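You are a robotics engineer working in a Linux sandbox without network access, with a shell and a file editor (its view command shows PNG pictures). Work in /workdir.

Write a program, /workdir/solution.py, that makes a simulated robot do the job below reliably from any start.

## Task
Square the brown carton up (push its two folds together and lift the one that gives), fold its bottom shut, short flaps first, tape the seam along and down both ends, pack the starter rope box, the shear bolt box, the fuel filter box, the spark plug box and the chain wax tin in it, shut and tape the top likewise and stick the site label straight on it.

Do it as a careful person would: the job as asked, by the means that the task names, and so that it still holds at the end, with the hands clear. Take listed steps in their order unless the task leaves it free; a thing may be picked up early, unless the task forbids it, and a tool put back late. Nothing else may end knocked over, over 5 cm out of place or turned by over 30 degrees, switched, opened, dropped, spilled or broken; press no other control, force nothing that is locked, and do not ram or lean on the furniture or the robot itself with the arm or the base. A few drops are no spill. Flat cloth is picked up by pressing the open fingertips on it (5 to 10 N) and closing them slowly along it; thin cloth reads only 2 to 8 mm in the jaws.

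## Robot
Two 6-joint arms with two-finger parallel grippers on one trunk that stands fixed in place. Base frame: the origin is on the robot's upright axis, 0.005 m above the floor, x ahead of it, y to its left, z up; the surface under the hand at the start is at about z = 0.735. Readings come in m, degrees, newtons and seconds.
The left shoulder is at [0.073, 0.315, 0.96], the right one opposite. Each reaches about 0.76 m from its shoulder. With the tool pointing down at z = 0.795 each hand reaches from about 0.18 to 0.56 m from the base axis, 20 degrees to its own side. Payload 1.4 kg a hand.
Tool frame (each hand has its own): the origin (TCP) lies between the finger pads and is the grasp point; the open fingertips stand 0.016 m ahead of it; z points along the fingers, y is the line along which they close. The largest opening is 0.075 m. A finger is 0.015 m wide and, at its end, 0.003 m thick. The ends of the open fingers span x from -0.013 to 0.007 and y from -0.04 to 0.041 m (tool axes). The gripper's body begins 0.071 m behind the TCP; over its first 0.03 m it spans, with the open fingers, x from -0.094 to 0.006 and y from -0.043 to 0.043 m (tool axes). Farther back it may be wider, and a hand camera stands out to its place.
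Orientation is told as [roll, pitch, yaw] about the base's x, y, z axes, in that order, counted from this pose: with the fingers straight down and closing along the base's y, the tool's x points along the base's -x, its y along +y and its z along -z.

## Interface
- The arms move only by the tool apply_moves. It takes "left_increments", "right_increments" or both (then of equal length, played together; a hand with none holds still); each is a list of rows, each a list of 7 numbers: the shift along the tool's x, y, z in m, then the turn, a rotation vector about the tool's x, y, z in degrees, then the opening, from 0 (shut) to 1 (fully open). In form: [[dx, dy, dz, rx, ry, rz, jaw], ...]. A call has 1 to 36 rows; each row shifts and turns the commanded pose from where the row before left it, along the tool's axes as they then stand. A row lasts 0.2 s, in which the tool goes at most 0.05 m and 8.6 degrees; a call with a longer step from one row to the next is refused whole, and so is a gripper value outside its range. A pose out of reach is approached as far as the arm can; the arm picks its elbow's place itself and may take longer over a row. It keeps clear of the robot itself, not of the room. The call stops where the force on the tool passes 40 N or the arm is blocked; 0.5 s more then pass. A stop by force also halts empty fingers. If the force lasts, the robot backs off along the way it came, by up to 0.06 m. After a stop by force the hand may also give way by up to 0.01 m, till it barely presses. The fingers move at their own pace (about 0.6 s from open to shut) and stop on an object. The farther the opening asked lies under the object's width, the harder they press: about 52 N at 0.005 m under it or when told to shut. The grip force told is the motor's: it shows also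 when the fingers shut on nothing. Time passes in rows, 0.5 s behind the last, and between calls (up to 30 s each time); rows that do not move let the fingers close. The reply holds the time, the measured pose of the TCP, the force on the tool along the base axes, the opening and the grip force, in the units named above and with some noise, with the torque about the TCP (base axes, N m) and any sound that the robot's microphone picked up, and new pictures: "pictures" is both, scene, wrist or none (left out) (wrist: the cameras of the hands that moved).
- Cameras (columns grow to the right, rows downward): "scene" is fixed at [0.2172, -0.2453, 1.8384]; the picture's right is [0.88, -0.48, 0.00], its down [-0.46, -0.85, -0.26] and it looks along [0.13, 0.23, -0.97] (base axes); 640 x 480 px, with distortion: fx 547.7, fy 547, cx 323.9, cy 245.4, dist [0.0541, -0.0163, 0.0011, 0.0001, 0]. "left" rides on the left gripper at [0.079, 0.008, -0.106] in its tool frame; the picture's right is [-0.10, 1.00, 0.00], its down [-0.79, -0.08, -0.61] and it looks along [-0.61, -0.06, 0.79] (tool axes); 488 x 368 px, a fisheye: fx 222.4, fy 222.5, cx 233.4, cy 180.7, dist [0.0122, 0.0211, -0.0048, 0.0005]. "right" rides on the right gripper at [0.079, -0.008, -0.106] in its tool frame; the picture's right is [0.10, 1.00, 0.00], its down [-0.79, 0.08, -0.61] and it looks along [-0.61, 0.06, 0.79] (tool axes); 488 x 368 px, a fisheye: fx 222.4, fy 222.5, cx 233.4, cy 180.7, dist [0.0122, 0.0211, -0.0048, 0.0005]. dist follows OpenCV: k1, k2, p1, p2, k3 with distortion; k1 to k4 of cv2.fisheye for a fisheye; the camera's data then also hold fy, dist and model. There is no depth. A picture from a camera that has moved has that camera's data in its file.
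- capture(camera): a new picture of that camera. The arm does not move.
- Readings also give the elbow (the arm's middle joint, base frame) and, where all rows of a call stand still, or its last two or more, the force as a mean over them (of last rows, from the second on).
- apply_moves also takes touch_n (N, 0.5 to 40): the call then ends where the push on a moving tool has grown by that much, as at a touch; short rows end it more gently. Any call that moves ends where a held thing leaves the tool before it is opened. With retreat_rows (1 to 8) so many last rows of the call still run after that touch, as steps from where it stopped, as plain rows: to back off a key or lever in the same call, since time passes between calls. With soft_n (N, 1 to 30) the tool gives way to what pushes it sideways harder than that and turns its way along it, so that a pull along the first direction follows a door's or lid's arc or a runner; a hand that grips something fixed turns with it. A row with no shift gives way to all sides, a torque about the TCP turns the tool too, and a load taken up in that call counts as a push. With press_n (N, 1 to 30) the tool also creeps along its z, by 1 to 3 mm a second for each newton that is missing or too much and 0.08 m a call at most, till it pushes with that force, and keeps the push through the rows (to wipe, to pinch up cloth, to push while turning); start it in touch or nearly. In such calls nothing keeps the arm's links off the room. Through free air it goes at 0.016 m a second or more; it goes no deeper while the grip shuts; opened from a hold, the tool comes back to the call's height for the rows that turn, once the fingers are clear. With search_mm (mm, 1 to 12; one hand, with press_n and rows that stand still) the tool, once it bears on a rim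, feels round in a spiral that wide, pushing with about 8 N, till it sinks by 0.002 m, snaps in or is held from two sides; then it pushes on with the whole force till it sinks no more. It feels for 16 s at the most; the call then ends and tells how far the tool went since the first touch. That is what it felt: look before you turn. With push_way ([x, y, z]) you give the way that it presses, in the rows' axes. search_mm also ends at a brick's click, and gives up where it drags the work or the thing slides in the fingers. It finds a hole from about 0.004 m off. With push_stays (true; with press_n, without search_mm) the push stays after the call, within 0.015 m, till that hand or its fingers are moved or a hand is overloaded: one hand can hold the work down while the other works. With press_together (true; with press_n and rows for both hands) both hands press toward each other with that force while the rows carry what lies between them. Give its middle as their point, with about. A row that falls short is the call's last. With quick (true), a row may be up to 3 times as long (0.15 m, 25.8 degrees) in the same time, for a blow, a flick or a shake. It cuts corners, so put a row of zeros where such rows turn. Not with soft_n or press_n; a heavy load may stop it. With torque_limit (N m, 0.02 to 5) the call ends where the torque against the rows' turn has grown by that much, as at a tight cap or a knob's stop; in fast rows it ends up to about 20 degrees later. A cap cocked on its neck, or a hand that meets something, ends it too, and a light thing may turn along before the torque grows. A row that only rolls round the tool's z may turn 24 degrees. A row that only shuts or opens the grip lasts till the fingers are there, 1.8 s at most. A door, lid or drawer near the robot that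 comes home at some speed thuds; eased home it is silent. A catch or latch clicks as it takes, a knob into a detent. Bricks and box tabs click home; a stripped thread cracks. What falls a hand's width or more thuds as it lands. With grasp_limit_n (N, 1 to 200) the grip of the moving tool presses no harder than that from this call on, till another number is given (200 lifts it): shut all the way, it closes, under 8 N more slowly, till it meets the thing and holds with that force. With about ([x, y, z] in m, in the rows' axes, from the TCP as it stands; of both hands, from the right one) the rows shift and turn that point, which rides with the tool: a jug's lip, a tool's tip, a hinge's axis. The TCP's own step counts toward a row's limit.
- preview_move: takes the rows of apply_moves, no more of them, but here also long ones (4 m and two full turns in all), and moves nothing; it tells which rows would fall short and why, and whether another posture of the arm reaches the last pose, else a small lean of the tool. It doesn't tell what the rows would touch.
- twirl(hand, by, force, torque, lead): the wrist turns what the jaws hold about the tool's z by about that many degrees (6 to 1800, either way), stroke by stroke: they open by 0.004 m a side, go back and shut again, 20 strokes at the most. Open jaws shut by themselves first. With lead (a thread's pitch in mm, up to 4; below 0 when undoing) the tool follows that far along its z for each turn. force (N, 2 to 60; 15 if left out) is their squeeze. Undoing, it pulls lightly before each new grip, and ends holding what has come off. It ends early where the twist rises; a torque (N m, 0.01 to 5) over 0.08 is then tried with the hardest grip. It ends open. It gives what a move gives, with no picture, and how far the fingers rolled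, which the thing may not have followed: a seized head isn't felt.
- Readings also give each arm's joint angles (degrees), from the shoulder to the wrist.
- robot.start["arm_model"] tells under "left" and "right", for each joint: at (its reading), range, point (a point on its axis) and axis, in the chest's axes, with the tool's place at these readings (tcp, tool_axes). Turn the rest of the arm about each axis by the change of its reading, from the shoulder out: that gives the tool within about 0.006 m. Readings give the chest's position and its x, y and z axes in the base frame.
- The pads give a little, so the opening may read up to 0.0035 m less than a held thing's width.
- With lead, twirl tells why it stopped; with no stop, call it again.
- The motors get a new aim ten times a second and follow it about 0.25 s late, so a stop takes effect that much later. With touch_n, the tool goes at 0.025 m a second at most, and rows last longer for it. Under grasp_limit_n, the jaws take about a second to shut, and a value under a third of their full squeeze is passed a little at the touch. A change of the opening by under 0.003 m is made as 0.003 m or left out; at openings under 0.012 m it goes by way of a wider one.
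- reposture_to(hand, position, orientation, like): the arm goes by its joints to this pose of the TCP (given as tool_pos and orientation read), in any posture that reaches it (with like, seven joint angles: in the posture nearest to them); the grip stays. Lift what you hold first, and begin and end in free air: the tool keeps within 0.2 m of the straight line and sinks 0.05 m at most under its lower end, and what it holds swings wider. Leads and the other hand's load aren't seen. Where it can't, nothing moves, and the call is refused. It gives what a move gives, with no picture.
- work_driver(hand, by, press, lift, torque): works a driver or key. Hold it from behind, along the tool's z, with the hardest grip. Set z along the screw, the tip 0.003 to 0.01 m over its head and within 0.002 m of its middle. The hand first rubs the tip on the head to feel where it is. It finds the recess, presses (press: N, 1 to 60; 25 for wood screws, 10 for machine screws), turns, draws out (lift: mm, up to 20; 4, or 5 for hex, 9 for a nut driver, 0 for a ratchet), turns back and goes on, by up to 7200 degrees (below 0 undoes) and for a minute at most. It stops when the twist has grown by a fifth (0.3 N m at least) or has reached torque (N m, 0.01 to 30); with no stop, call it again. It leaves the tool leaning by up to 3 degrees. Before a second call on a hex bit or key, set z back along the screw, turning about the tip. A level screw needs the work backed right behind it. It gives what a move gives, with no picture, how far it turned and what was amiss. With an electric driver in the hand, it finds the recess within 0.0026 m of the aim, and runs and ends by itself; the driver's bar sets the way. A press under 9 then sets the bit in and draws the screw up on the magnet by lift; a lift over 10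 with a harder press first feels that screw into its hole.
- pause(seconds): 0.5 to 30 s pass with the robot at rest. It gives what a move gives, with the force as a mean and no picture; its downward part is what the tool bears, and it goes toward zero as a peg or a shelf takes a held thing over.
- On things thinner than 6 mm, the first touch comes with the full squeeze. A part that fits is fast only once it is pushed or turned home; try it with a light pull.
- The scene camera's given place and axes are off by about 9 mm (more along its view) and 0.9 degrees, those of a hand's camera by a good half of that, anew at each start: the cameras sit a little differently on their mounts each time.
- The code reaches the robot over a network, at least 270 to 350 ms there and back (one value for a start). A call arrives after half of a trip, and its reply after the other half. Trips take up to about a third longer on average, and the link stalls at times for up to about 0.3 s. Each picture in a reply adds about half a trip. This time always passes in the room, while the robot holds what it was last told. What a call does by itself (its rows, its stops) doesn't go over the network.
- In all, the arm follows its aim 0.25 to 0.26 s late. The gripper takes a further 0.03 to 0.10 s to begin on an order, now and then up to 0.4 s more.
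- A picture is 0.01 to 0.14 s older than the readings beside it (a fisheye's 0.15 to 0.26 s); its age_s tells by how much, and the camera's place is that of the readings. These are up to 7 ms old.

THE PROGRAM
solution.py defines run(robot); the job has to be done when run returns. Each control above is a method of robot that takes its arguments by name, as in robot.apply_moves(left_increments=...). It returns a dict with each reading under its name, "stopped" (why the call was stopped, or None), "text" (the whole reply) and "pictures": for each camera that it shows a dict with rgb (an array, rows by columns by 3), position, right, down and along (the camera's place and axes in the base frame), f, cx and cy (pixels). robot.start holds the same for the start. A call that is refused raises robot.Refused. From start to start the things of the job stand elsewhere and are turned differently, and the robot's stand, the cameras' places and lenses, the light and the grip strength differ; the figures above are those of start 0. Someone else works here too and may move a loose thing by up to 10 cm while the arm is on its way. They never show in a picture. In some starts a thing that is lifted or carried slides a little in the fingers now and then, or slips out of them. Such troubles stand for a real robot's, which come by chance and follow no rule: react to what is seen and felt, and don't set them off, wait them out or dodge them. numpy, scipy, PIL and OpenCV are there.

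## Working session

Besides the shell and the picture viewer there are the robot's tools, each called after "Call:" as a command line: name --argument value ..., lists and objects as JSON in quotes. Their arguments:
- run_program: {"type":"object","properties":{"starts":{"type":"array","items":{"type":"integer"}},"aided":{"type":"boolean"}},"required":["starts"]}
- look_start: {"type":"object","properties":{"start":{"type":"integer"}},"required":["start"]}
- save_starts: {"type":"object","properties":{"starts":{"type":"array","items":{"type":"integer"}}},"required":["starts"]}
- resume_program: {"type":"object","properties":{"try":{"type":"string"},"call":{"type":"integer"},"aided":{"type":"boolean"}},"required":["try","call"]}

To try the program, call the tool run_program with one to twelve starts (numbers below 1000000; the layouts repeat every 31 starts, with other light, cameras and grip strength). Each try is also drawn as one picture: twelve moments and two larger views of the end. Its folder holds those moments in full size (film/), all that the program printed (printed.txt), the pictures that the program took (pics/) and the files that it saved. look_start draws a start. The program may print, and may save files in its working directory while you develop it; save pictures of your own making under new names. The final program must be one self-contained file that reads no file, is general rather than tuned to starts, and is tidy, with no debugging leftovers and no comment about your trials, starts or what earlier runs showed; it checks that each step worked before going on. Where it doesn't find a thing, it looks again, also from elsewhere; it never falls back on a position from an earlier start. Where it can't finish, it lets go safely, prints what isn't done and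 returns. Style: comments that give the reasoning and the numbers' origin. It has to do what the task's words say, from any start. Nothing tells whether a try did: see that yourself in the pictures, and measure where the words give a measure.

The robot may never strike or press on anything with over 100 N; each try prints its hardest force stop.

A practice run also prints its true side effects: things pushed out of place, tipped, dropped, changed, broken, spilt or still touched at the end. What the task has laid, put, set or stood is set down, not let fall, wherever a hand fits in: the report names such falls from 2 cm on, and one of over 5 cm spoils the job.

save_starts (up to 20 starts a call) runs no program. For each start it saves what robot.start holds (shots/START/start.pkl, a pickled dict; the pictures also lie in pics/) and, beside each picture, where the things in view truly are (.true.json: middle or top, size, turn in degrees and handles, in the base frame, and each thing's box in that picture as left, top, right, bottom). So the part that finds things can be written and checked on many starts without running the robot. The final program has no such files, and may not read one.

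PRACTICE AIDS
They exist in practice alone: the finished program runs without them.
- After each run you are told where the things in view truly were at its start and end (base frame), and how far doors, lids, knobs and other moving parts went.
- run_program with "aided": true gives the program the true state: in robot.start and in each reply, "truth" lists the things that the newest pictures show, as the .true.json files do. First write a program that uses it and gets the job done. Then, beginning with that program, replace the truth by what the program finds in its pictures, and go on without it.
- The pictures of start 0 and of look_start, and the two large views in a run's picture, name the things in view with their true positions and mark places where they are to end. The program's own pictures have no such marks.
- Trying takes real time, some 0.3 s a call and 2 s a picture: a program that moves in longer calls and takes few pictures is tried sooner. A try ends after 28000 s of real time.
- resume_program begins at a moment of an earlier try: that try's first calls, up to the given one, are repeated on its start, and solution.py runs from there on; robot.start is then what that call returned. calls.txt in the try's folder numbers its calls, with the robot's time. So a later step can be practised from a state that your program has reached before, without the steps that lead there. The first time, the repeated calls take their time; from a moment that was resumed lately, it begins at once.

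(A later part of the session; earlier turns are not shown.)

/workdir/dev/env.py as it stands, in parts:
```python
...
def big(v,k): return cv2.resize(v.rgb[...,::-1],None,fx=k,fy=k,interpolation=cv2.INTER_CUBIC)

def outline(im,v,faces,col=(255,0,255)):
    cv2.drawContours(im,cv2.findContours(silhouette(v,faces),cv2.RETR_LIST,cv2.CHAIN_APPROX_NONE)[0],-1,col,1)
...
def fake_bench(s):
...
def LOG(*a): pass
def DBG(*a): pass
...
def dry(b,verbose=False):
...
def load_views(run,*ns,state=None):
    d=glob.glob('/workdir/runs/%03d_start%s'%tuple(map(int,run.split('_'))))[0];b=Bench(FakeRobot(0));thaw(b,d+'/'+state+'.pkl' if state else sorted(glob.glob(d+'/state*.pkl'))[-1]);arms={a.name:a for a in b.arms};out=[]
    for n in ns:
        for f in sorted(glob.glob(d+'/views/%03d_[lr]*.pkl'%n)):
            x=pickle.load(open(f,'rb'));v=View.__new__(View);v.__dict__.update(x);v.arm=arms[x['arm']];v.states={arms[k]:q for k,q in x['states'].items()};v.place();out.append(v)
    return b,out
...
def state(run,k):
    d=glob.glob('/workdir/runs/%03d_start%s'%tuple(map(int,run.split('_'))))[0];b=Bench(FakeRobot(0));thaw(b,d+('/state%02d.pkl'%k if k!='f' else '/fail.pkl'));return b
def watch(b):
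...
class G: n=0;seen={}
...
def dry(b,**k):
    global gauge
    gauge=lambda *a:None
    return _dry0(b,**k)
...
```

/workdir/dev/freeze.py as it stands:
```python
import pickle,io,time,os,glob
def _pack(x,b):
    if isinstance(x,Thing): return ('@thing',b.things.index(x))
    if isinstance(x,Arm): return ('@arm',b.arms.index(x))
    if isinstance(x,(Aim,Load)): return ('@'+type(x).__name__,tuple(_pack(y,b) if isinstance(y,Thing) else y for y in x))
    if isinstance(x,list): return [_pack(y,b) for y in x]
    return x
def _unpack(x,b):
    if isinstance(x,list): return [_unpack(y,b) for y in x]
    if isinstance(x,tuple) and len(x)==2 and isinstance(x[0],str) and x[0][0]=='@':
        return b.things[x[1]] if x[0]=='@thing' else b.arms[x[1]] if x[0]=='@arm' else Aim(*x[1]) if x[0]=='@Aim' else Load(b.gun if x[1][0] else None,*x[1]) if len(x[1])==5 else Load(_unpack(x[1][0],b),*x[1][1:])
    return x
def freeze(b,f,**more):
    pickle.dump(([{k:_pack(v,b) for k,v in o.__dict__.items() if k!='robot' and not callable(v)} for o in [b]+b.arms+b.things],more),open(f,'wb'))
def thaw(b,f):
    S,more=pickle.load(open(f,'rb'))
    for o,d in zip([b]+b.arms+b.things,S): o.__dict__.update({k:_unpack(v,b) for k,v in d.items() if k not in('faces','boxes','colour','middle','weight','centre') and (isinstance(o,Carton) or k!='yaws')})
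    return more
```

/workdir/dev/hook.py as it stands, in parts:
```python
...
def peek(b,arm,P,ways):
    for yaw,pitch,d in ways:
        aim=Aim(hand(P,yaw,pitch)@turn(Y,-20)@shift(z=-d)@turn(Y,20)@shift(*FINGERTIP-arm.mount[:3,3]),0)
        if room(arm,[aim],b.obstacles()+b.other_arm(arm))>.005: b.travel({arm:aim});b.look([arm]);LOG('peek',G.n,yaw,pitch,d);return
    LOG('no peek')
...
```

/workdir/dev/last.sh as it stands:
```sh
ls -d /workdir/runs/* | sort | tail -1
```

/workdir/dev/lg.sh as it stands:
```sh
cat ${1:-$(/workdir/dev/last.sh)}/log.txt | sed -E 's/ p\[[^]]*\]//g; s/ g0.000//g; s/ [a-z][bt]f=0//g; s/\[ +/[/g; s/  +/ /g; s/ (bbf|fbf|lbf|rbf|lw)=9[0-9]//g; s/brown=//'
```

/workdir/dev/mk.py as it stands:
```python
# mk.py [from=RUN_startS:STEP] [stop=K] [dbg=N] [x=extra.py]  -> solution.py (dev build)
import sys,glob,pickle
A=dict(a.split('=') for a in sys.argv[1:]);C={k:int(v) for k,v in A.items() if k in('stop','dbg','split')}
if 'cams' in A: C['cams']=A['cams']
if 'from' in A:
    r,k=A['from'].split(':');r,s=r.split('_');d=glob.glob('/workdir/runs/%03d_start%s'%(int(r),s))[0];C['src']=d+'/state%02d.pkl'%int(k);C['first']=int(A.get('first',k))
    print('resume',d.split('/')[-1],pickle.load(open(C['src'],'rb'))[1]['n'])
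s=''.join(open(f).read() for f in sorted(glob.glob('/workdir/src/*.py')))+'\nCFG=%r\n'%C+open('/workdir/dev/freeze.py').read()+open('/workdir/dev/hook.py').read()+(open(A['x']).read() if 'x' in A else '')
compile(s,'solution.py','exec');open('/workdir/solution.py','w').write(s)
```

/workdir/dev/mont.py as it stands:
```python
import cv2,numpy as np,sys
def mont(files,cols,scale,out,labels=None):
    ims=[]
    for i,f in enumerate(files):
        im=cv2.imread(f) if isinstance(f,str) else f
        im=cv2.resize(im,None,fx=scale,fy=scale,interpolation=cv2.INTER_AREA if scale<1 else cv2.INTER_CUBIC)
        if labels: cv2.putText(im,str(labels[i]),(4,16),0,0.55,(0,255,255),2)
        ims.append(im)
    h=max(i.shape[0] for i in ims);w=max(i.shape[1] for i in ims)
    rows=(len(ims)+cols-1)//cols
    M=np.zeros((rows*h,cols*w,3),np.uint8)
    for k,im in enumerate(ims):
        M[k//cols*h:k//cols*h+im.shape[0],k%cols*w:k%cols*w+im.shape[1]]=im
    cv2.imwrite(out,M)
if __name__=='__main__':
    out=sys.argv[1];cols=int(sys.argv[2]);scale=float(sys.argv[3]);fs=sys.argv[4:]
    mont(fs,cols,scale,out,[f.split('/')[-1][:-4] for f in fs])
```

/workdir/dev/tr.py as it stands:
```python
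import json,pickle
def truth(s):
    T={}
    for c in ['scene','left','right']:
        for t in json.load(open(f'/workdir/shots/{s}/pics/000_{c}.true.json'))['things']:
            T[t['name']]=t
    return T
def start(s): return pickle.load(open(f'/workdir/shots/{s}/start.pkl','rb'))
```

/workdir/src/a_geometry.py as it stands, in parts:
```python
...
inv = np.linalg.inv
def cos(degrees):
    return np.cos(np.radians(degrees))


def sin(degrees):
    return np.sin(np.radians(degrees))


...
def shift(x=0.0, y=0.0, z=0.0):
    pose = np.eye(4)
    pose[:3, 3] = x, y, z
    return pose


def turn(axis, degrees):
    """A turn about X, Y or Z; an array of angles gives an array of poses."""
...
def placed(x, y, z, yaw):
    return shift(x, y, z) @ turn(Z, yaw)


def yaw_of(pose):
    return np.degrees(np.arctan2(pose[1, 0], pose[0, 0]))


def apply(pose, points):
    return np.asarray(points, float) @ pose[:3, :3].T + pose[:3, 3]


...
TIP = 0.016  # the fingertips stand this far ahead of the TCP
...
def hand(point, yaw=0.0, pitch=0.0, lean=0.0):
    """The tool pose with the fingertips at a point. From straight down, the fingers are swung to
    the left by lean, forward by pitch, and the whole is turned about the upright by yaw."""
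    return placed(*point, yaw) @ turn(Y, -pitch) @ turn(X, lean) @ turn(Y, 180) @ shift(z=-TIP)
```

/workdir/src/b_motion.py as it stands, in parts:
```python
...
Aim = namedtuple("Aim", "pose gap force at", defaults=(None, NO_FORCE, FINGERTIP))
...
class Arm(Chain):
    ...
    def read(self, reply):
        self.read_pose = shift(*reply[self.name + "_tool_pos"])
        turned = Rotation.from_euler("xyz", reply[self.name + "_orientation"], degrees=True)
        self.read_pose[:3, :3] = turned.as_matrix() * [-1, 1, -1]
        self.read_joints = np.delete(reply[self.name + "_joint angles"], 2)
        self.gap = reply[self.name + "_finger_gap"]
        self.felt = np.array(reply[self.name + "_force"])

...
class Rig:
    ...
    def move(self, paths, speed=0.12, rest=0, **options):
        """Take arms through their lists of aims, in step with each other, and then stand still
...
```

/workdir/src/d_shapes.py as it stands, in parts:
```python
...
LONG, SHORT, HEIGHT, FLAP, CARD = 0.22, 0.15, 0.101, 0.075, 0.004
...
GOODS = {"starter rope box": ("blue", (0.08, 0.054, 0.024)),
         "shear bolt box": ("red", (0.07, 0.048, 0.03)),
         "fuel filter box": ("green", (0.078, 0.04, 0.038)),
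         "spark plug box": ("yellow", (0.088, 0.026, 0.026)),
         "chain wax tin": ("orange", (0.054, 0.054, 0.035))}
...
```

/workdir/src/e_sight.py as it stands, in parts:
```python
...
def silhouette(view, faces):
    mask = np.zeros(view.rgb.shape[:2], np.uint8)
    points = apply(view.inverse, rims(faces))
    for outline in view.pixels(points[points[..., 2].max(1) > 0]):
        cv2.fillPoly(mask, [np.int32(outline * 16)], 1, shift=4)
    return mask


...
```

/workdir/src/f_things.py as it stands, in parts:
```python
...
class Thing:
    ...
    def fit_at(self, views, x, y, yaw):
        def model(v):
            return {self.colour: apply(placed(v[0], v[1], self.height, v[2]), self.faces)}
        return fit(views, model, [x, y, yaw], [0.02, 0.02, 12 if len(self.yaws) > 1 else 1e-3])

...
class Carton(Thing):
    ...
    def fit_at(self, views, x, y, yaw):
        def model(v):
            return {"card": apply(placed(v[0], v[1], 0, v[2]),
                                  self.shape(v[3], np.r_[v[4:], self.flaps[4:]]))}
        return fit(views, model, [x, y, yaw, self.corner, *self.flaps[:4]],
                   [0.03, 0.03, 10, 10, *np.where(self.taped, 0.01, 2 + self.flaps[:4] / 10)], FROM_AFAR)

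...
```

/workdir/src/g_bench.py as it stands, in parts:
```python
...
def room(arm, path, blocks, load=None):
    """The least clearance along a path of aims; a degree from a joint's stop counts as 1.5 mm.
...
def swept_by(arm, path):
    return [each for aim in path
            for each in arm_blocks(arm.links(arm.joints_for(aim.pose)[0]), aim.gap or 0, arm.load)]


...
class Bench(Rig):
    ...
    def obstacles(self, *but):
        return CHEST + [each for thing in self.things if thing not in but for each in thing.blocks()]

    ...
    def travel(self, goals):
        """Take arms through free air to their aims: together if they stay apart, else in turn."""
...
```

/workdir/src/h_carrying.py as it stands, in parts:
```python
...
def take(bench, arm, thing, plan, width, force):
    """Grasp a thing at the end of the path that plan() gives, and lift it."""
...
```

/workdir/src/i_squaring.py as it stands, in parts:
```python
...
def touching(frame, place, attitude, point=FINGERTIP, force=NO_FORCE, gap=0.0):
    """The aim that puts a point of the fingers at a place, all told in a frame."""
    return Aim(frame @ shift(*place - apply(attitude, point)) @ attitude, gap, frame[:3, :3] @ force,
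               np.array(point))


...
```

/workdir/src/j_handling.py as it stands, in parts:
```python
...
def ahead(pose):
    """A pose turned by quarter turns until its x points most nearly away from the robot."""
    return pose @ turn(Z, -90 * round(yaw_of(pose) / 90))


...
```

Call:
resume_program --try "079_start20" --call 253 --aided true

```text
start 20: the program ran to its end; ended at 809 s after 18 calls; force stops 0; side effects: sp label is still touched; picture: runs/080_start20/film.png
truly, at the start (base frame, m): brown carton middle [0.407, -0.016, 0.738], turned -91.0 degrees; starter rope box middle [0.445, 0.27, 0.748], turned 92.0 degrees; brown carton inside top [0.363, -0.015, 0.815], turned -91.0 degrees; shear bolt box middle [0.314, 0.344, 0.751], turned -160.0 degrees; fuel filter box middle [0.381, 0.162, 0.755], turned -12.0 degrees; spark plug box middle [0.392, 0.389, 0.749], turned 100.0 degrees; chain wax tin middle [0.289, -0.526, 0.754], turned -5.0 degrees; site label middle [0.517, 0.196, 0.811], turned -91.0 degrees; brown carton back bottom flap middle [0.315, -0.164, 0.747], turned to 0.0 degrees (shut 90.0, open 0.0); brown carton front bottom flap middle [0.319, -0.014, 0.738], turned to 0.0 degrees (shut 90.0, open 0.0); brown carton back wall middle [0.404, -0.166, 0.747], turned to 178.0 degrees (shut 90.0, open 0.0); brown carton left bottom flap middle [0.323, 0.021, 0.744], turned to 0.0 degrees (shut 90.0, open 0.0); brown carton left wall middle [0.408, 0.019, 0.744], turned to 2.0 degrees (shut 90.0, open 0.0); brown carton back top flap middle [0.493, -0.168, 0.747], turned to 0.0 degrees (shut 90.0, open 0.0); brown carton front top flap middle [0.496, -0.018, 0.738], turned to 0.0 degrees (shut 90.0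, open 0.0); brown carton left top flap middle [0.493, 0.017, 0.744], turned to 0.0 degrees (shut 90.0, open 0.0)
truly, at the end (base frame, m): site label middle [0.466, 0.198, 0.918], turned -91.0 degrees; brown carton back wall middle [0.438, -0.016, 0.789], turned to 89.0 degrees (shut 90.0, open 0.0); brown carton back top flap middle [0.445, -0.053, 0.839], turned to 90.3 degrees (shut 90.0, open 0.0); label feeder middle [0.543, 0.196, 0.774], turned -91.0 degrees; brown carton right top flap middle [0.379, -0.106, 0.835], turned to 90.0 degrees (shut 90.0, open 0.0); brown carton front top flap middle [0.457, -0.13, 0.839], turned to 90.3 degrees (shut 90.0, open 0.0); brown carton right wall middle [0.341, -0.112, 0.789], turned to 91.0 degrees (shut 90.0, open 0.0); leaflet middle [0.749, -0.099, 0.869], turned -91.0 degrees
truly, parts that move: brown carton back bottom flap turns from 90 (shut) to 0 (open) degrees: 0 at the start, 0 to 0 on the way, 0 at the end; brown carton front bottom flap turns from 90 (shut) to 0 (open) degrees: 0 at the start, 0 to 90.3 on the way, 90.1 at the end; brown carton back wall turns from 90 (shut) to 0 (open) degrees: 178 at the start, 89 to 178 on the way, 89 at the end; brown carton left bottom flap turns from 90 (shut) to 0 (open) degrees: 0 at the start, 0 to 0 on the way, 0 at the end; brown carton left wall turns from 90 (shut) to 0 (open) degrees: 2 at the start, 2 to 2 on the way, 2 at the end; brown carton back top flap turns from 90 (shut) to 0 (open) degrees: 0 at the start, 0 to 90.3 on the way, 90.3 at the end; brown carton front top flap turns from 90 (shut) to 0 (open) degrees: 0 at the start, 0 to 90.3 on the way, 90.3 at the end; brown carton left top flap turns from 90 (shut) to 0 (open) degrees: 0 at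 the start, 0 to 0 on the way, 0 at the end
```

```bash
cd /workdir && sh dev/lg.sh | sed -E 's/\|r.*//'; python3 dev/vw.py 80_20 -13 -1 lr 380 1.6
```

```text
(0, 25, 1)
 fit #255 label [0.509 0.199] [-1] m1.00 179 d[-2 1 0] 
peek 257 70 60 0.25
 > in #259 t=790 |l e[0 -1 3] 1d F[-2 0 1] g30 
 [0.517, 0.196, 0.811] [0.076, 0.114, 0.0] -91 0 [0.811, 0.812] [0.543, 0.196, 0.774]
 > shut #261 t=793 |l e[3 -1 8] 2d F[-5 0 4] g0 
 [0.518, 0.196, 0.819] [0.076, 0.114, 0.0] -91 0 [0.811, 0.827] [0.543, 0.196, 0.774]
 > pull #263 t=796 |l e[2 0 8] 1d F[2 1 -1] g0 
 [0.508, 0.198, 0.819] [0.076, 0.114, 0.0] -91 0 [0.811, 0.827] [0.543, 0.196, 0.774]
 > pull #265 t=799 |l e[-1 2 2] 0d F[1 0 -2] g0 
 [0.483, 0.201, 0.816] [0.076, 0.114, 0.0] -91 21 [0.803, 0.829] [0.543, 0.196, 0.774]
 > pull #267 t=802 |l e[-2 1 1] 1d F[1 0 -3] g0 
 [0.472, 0.2, 0.83] [0.076, 0.114, 0.0] -91 20 [0.811, 0.85] [0.543, 0.196, 0.774]
 > pull #269 t=805 |l e[-1 0 3] 0d F[0 1 -2] g0 
 [0.466, 0.198, 0.858] [0.076, 0.114, 0.0] -91 39 [0.825, 0.891] [0.543, 0.196, 0.774]
 > pull #271 t=809 |l e[-2 0 3] 1d F[0 1 -2] g0 
 [0.466, 0.198, 0.918] [0.076, 0.114, 0.0] -91 38 [0.885, 0.951] [0.543, 0.196, 0.774]
== END #271 t=809
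```

View /workdir/v/a.png

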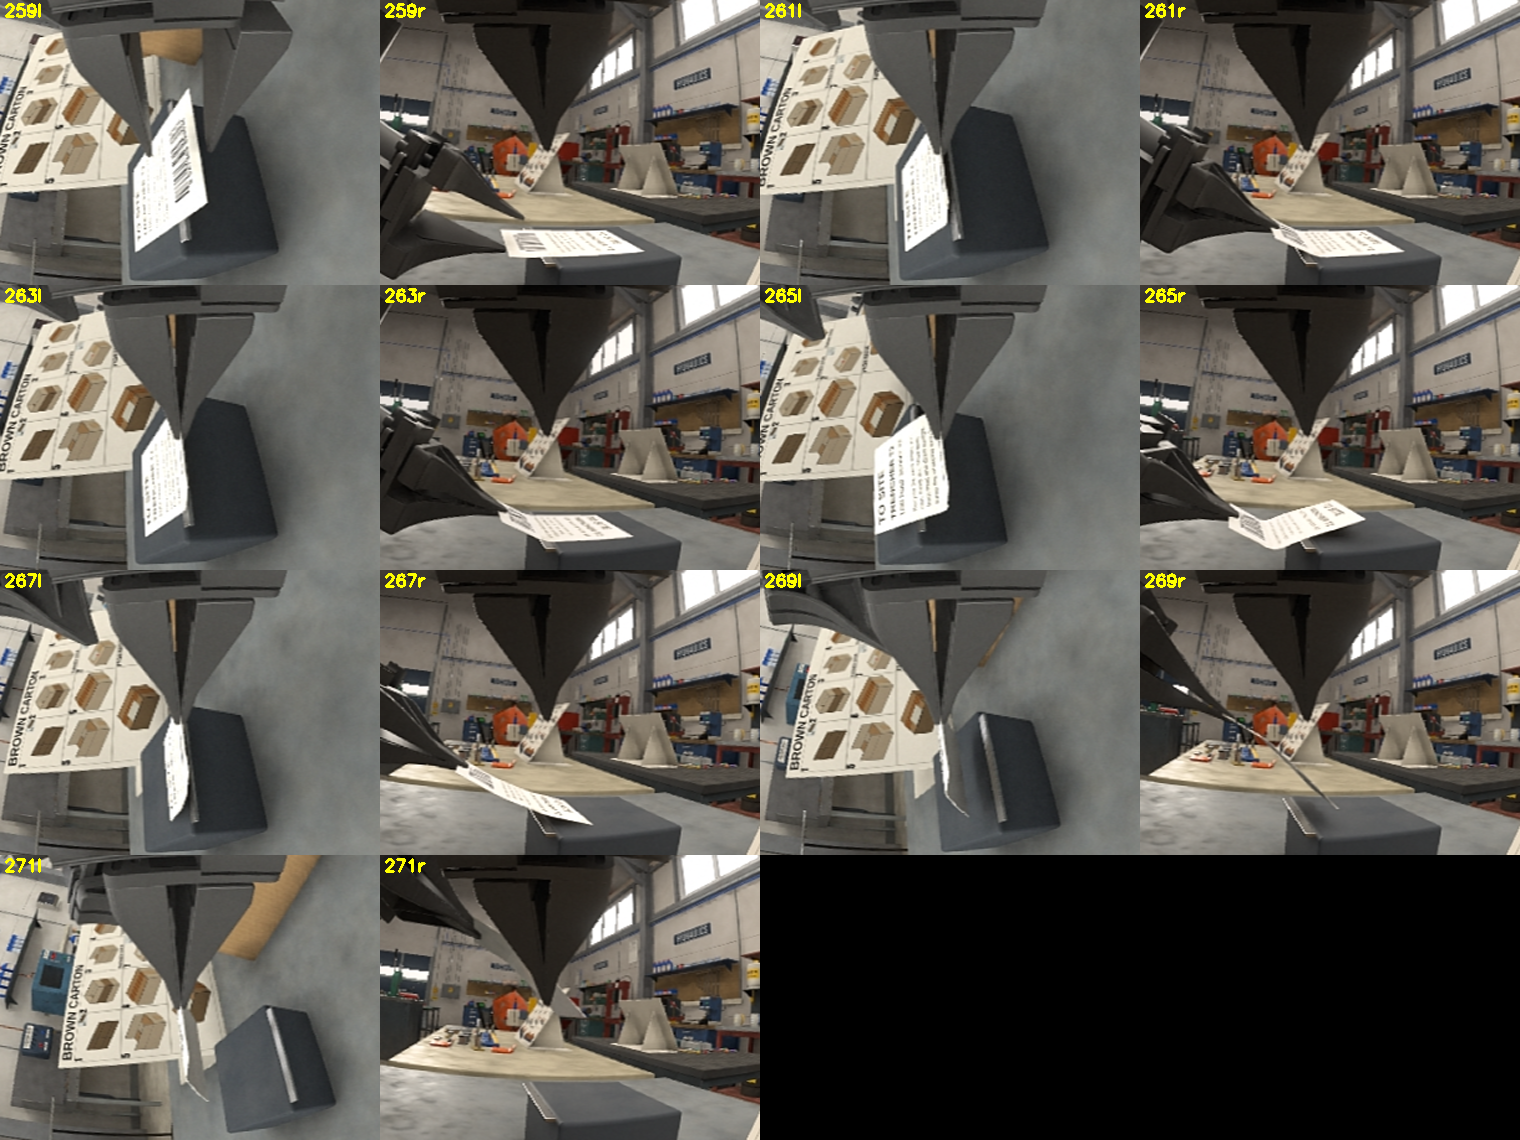

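```bash
cd /workdir; cat > dev/x_a.py <<'E'
def LB(tag):
    DBG(tag);t=G.seen.get('site label',{});LOG('      ',t.get('centre'),t.get('size'),t.get('yaw'),t.get('tilt'),t.get('foot_top_z'),G.seen.get('label feeder',{}).get('centre'))
def extra(b):
    L,R=b.arms;lab=b.label;F=ahead(b.carton.top)@shift(0,.03,CARD);LOG(F[:3,3])
    def at(a,dip,x=0,z=0,gap=0): return Aim(F@shift(.057-.099*cos(a)+x,0,.099*sin(a)+z)@turn(Y,dip)@hand(0*Z,-90,0,90),gap)
    def dab(x,z,f=0): return touching(F,[x,0,z-.003],hand(0*Z,80,30),[.006,0,TIP],-f*Z,.019)
    P=[at(43,30,0,.04),at(43,30),at(30,30),at(17,30),at(5,30),at(5,30,0,.004,.012),at(5,30,-.012,.004,.012),at(5,30,-.04,.006,.012),at(5,30,-.05,.05,.012)]
    LOG([round(room(L,[p],b.obstacles(b.carton)),3) for p in P],room(R,[dab(.04,0)],swept_by(L,P[4:])))
    peek(b,R,F[:3,3]+.02*Z,[(y,p,d) for d in(.22,.25,.3,.35) for p in(60,50,40) for y in(90,80,70,60,50)])
    b.travel({L:Aim(shift(z=.03)@P[0].pose)})
    b.move({L:P[:2]},speed=.05);LB('touch')
    b.move({L:P[2:5]},speed=.05);LB('down')
    b.travel({R:dab(.04,.05)});b.move({R:[dab(.04,0),dab(.04,0,6),dab(.04,0),dab(.04,.012),dab(.0,.012),dab(0,0),dab(0,0,6)]},speed=.05);LB('press')
    for a in P[5:]: b.move({L:[a]},speed=.04);LB('pull')
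    b.move({R:[dab(0,0),dab(.0,.015),dab(-.04,.015),dab(-.04,0),dab(-.04,0,6),dab(-.04,0),dab(-.04,.06)]},speed=.05);LB('press')
E
python3 dev/mk.py from=80_20:99 first=99 dbg=1 cams=wrist x=dev/x_a.py; cat > /tmp/t7.py <<'E'
exec(open('/workdir/dev/env.py').read())
b=watch(dry(state(sys.argv[1],99)));LOG=print;peek=lambda *a:0
exec(open('/workdir/dev/x_a.py').read());LB=lambda *a:0;extra(b)
E
python3 /tmp/t7.py 80_20
```

```text
resume 080_start20 271
[ 0.442 -0.061  0.109]
[np.float64(0.024), np.float64(0.023), np.float64(0.017), np.float64(0.014), np.float64(0.014), np.float64(0.013), np.float64(0.007), np.float64(-0.006), np.float64(-0.012)] 0.04098486953047418
   arms apart [-42 -15]
   arms apart [ 5  6 17]
   arms apart [55 55 55 61 26 21 21]
   arms apart [39 42 12  2  2  2 29]
```

```bash
cd /workdir && sed -i 's/shift(0,.03,CARD)/shift(.025,.03,CARD)/; s/at(5,30,-.05,.05,.012)\]/at(5,30,-.05,.05,.012)];P.append(off(P[-1],.13*Y+.03*Z))/' dev/x_a.py && python3 /tmp/t7.py 80_20 && python3 dev/mk.py from=80_20:99 first=99 dbg=1 cams=wrist x=dev/x_a.py
```

```text
[ 0.466 -0.057  0.109]
[np.float64(0.034), np.float64(0.034), np.float64(0.028), np.float64(0.026), np.float64(0.026), np.float64(0.025), np.float64(0.02), np.float64(0.006), np.float64(-0.0), np.float64(0.03)] 0.04098486953047405
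   arms apart [-57 -27]
   arms apart [-7  4  7]
   arms apart [55 55 55 61 26 21 21]
   arms apart [67 66 35 40 40 40 30]
resume 080_start20 271
```

Call:
resume_program --try "080_start20" --call 271 --aided true

```text
start 20: the program ran to its end; ended at 864 s after 22 calls; force stops 0; side effects: none; picture: runs/081_start20/film.png
truly, at the start (base frame, m): brown carton middle [0.407, -0.016, 0.738], turned -91.0 degrees; starter rope box middle [0.445, 0.27, 0.748], turned 92.0 degrees; brown carton inside top [0.363, -0.015, 0.815], turned -91.0 degrees; shear bolt box middle [0.314, 0.344, 0.751], turned -160.0 degrees; fuel filter box middle [0.381, 0.162, 0.755], turned -12.0 degrees; spark plug box middle [0.392, 0.389, 0.749], turned 100.0 degrees; chain wax tin middle [0.289, -0.526, 0.754], turned -5.0 degrees; site label middle [0.517, 0.196, 0.811], turned -91.0 degrees; brown carton back bottom flap middle [0.315, -0.164, 0.747], turned to 0.0 degrees (shut 90.0, open 0.0); brown carton front bottom flap middle [0.319, -0.014, 0.738], turned to 0.0 degrees (shut 90.0, open 0.0); brown carton back wall middle [0.404, -0.166, 0.747], turned to 178.0 degrees (shut 90.0, open 0.0); brown carton left bottom flap middle [0.323, 0.021, 0.744], turned to 0.0 degrees (shut 90.0, open 0.0); brown carton left wall middle [0.408, 0.019, 0.744], turned to 2.0 degrees (shut 90.0, open 0.0); brown carton back top flap middle [0.493, -0.168, 0.747], turned to 0.0 degrees (shut 90.0, open 0.0); brown carton front top flap middle [0.496, -0.018, 0.738], turned to 0.0 degrees (shut 90.0, open 0.0); brown carton left top flap middle [0.493, 0.017, 0.744], turned to 0.0 degrees (shut 90.0, open 0.0)
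truly, at the end (base frame, m): brown carton middle [0.462, -0.166, 0.789], turned -170.0 degrees; site label middle [0.471, -0.055, 0.841], turned -79.0 degrees; brown carton back top flap middle [0.444, -0.052, 0.839], turned to 90.3 degrees (shut 90.0, open 0.0); brown carton front top flap middle [0.455, -0.129, 0.839], turned to 90.2 degrees (shut 90.0, open 0.0); brown carton right top flap middle [0.377, -0.104, 0.835], turned to 90.0 degrees (shut 90.0, open 0.0); brown carton left top flap middle [0.522, -0.077, 0.835], turned to 90.0 degrees (shut 90.0, open 0.0); brown carton back wall middle [0.437, -0.015, 0.789], turned to 89.0 degrees (shut 90.0, open 0.0); brown carton right wall middle [0.339, -0.11, 0.789], turned to 91.0 degrees (shut 90.0, open 0.0); brown carton left wall middle [0.559, -0.071, 0.789], turned to 91.0 degrees (shut 90.0, open 0.0); label feeder middle [0.543, 0.196, 0.774], turned -91.0 degrees; leaflet middle [0.749, -0.099, 0.869], turned -91.0 degrees; red tape gun middle [0.428, -0.384, 0.765], turned 5.0 degrees
truly, parts that move: brown carton back bottom flap turns from 90 (shut) to 0 (open) degrees: 0 at the start, 0 to 0 on the way, 0 at the end; brown carton front bottom flap turns from 90 (shut) to 0 (open) degrees: 0 at the start, 0 to 90.1 on the way, 90.1 at the end; brown carton back wall turns from 90 (shut) to 0 (open) degrees: 178 at the start, 89 to 178 on the way, 89 at the end; brown carton left bottom flap turns from 90 (shut) to 0 (open) degrees: 0 at the start, 0 to 0 on the way, 0 at the end; brown carton left wall turns from 90 (shut) to 0 (open) degrees: 2 at the start, 2 to 91 on the way, 91 at the end; brown carton back top flap turns from 90 (shut) to 0 (open) degrees: 0 at the start, 0 to 90.3 on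 the way, 90.3 at the end; brown carton front top flap turns from 90 (shut) to 0 (open) degrees: 0 at the start, 0 to 90.3 on the way, 90.2 at the end; brown carton left top flap turns from 90 (shut) to 0 (open) degrees: 0 at the start, 0 to 90 on the way, 90 at the end
```

```bash
cd /workdir && sh dev/lg.sh | sed -E 's/btf.*//'; python3 dev/vw.py 81_20 -17 -1 r 380 1.8
```

```text
[0.466 -0.057 0.109]
[np.float64(0.034), np.float64(0.034), np.float64(0.028), np.float64(0.026), np.float64(0.026), np.float64(0.025), np.float64(0.02), np.float64(0.006), np.float64(-0.0), np.float64(0.03)] 0.04098
peek 273 90 60 0.22
 > touch #276 t=824 |l e[5 -14 54] 13d F[-4 0 10] g0 |r e[8 -16 -15] 5d F[4 -2 -7] g0 
 [0.499, -0.072, 0.946] [0.076, 0.114, 0.0] -78 39 [0.908, 0.984] [0.543, 0.196, 0.774]
 > down #278 t=829 |l e[23 -18 88] 22d F[0 4 14] g0 |r e[2 -22 -29] 7d F[1 -3 -12] g0 
 [0.496, -0.079, 0.928] [0.076, 0.114, 0.0] -75 39 [0.888, 0.968] [0.543, 0.196, 0.774]
 > press #281 t=839 |l e[-2 2 -2] 1d F[2 0 0] g0 |r e[-4 -2 -3] 1d F[1 1 7] g19 
 [0.473, -0.054, 0.85] [0.076, 0.114, 0.0] -79 0 [0.841, 0.86] [0.543, 0.196, 0.774]
 > pull #283 t=842 |l e[-3 4 -3] 1d F[0 -1 -2] g12 |r e[-4 -2 -3] 1d F[2 1 7] g19 
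 [0.473, -0.054, 0.848] [0.076, 0.114, 0.0] -79 0 [0.841, 0.856] [0.543, 0.196, 0.774]
 > pull #285 t=844 |l e[-2 3 1] 0d F[1 -4 -1] g12 |r e[-4 -2 -3] 1d F[2 0 7] g19 
 [0.471, -0.055, 0.843] [0.076, 0.114, 0.0] -79 0 [0.841, 0.845] [0.543, 0.196, 0.774]
 > pull #287 t=848 |l e[-3 2 0] 0d F[0 -2 -1] g12 |r e[-4 -2 -3] 1d F[0 -1 7] g19 
 [0.471, -0.055, 0.843] [0.076, 0.114, 0.0] -79 0 [0.841, 0.844] [0.543, 0.196, 0.774]
 > pull #289 t=851 |l e[-2 2 1] 0d F[0 1 -2] g12 |r e[-4 -2 -3] 1d F[2 0 6] g19 
 [0.471, -0.055, 0.842] [0.076, 0.114, 0.0] -79 0 [0.841, 0.844] [0.543, 0.196, 0.774]
 > pull #291 t=857 |l e[-3 0 1] 0d F[1 -3 0] g12 |r e[-4 -2 -3] 1d F[1 0 7] g19 
 [0.471, -0.055, 0.842] [0.076, 0.114, 0.0] -79 0 [0.841, 0.843] [0.543, 0.196, 0.774]
 > press #293 t=864 |l e[-3 0 1] 0d F[0 -3 0] g12 |r e[-3 -1 -2] 1d F[0 0 -1] g19 
 [0.471, -0.055, 0.841] [0.076, 0.114, 0.0] -79 0 [0.841, 0.842] [0.543, 0.196, 0.774]
== END #293 t=864
```

View /workdir/v/a.png

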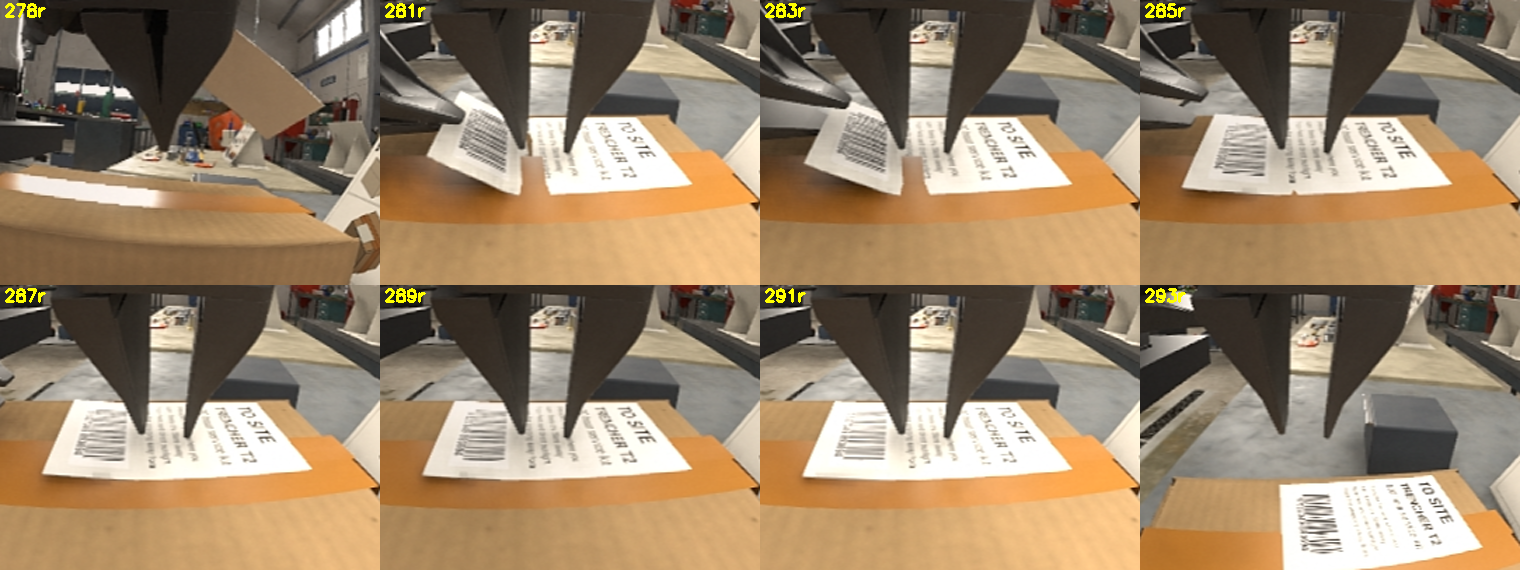

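```bash
cd /workdir; cat > /tmp/t6.py <<'E'
exec(open('/workdir/dev/env.py').read())
for s in (2,6,14,20,24,29):
    b=fake_bench(s);T=truth(s);t=T.get('leaflet');f=lambda P:(P[:2,3].round(3).tolist(),round(float(yaw_of(P)),1))
    if t: P=placed(*t['centre'][:2],0,t['yaw']+90);print(s,f(inv(P)@b.table),f(inv(P)@b.leaflet.pose))
    else: print(s,'none',f(inv(b.leaflet.pose)@b.table))
N=['leaflet','red tape gun','site label',*GOODS]
for s in range(31):
    m=[n for n in N if n not in truth(s)]
    if m: print(s,m)
E
python3 /tmp/t6.py
```

```text
2 none ([-0.089, 0.001], -0.1)
6 none ([-0.129, -0.005], 0.8)
14 none ([-0.094, -0.137], 8.7)
20 none ([-0.087, -0.001], 0.1)
24 none ([-0.09, -0.002], 0.4)
29 none ([-0.058, -0.125], 10.2)
0 ['leaflet']
1 ['leaflet', 'red tape gun']
2 ['leaflet']
3 ['leaflet', 'red tape gun']
4 ['leaflet']
5 ['leaflet']
6 ['leaflet', 'red tape gun']
7 ['leaflet', 'red tape gun']
8 ['leaflet']
9 ['leaflet']
10 ['leaflet', 'red tape gun']
11 ['leaflet', 'red tape gun']
12 ['leaflet', 'red tape gun']
13 ['leaflet']
14 ['leaflet', 'red tape gun']
15 ['leaflet', 'red tape gun']
16 ['leaflet']
17 ['leaflet', 'red tape gun']
18 ['leaflet']
19 ['leaflet', 'red tape gun']
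20 ['leaflet', 'red tape gun']
21 ['leaflet']
22 ['leaflet']
23 ['leaflet', 'red tape gun']
24 ['leaflet', 'red tape gun']
25 ['leaflet', 'red tape gun']
26 ['leaflet', 'red tape gun']
27 ['leaflet']
28 ['leaflet', 'red tape gun']
29 ['leaflet', 'red tape gun']
30 ['leaflet', 'red tape gun']
```

```bash
cd /workdir && cat > /tmp/t6.py <<'E'
exec(open('/workdir/dev/env.py').read())
f=lambda P:(P[:2,3].round(3).tolist(),round(float(yaw_of(P)),1));ims=[]
for s in (6,14,29):
    b,V=load_views('43_%d'%s,*range(1,19),state='state01');L=b.leaflet;print(s,len(V),f(inv(b.table)@L.pose));P0=L.pose
    for P in (P0,b.table@shift(.09)):
        r=L.fit_at(V,*P[:2,3],yaw_of(P));L.take(r.values);print('   ',f(inv(b.table)@L.pose),round(r.match,2),int(r.shown))
    v=max(V,key=lambda v:(silhouette(v,apply(L.pose,L.faces))*v.maps['unhidden']).sum());im=big(v,1);outline(im,v,apply(P0,L.faces));outline(im,v,apply(L.pose,L.faces),(0,255,0));ims.append(im[::-1,::-1].copy())
mont(ims,3,.8,'/workdir/v/a.png',['6','14','29'])
E
python3 /tmp/t6.py
```

```text
6 18 ([0.13, 0.004], -0.7)
    ([0.13, 0.004], -0.7) 0.8 3913
    ([0.129, 0.004], -0.8) 0.8 3913Traceback (most recent call last):
  File "/tmp/t6.py", line 4, in <module>
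    b,V=load_views('43_%d'%s,*range(1,19),state='state01');L=b.leaflet;print(s,len(V),f(inv(b.table)@L.pose));P0=L.pose
        ~~~~~~~~~~^^^^^^^^^^^^^^^^^^^^^^^^^^^^^^^^^^^^^^^^
  File "<string>", line 67, in load_views
IndexError: list index out of range
```

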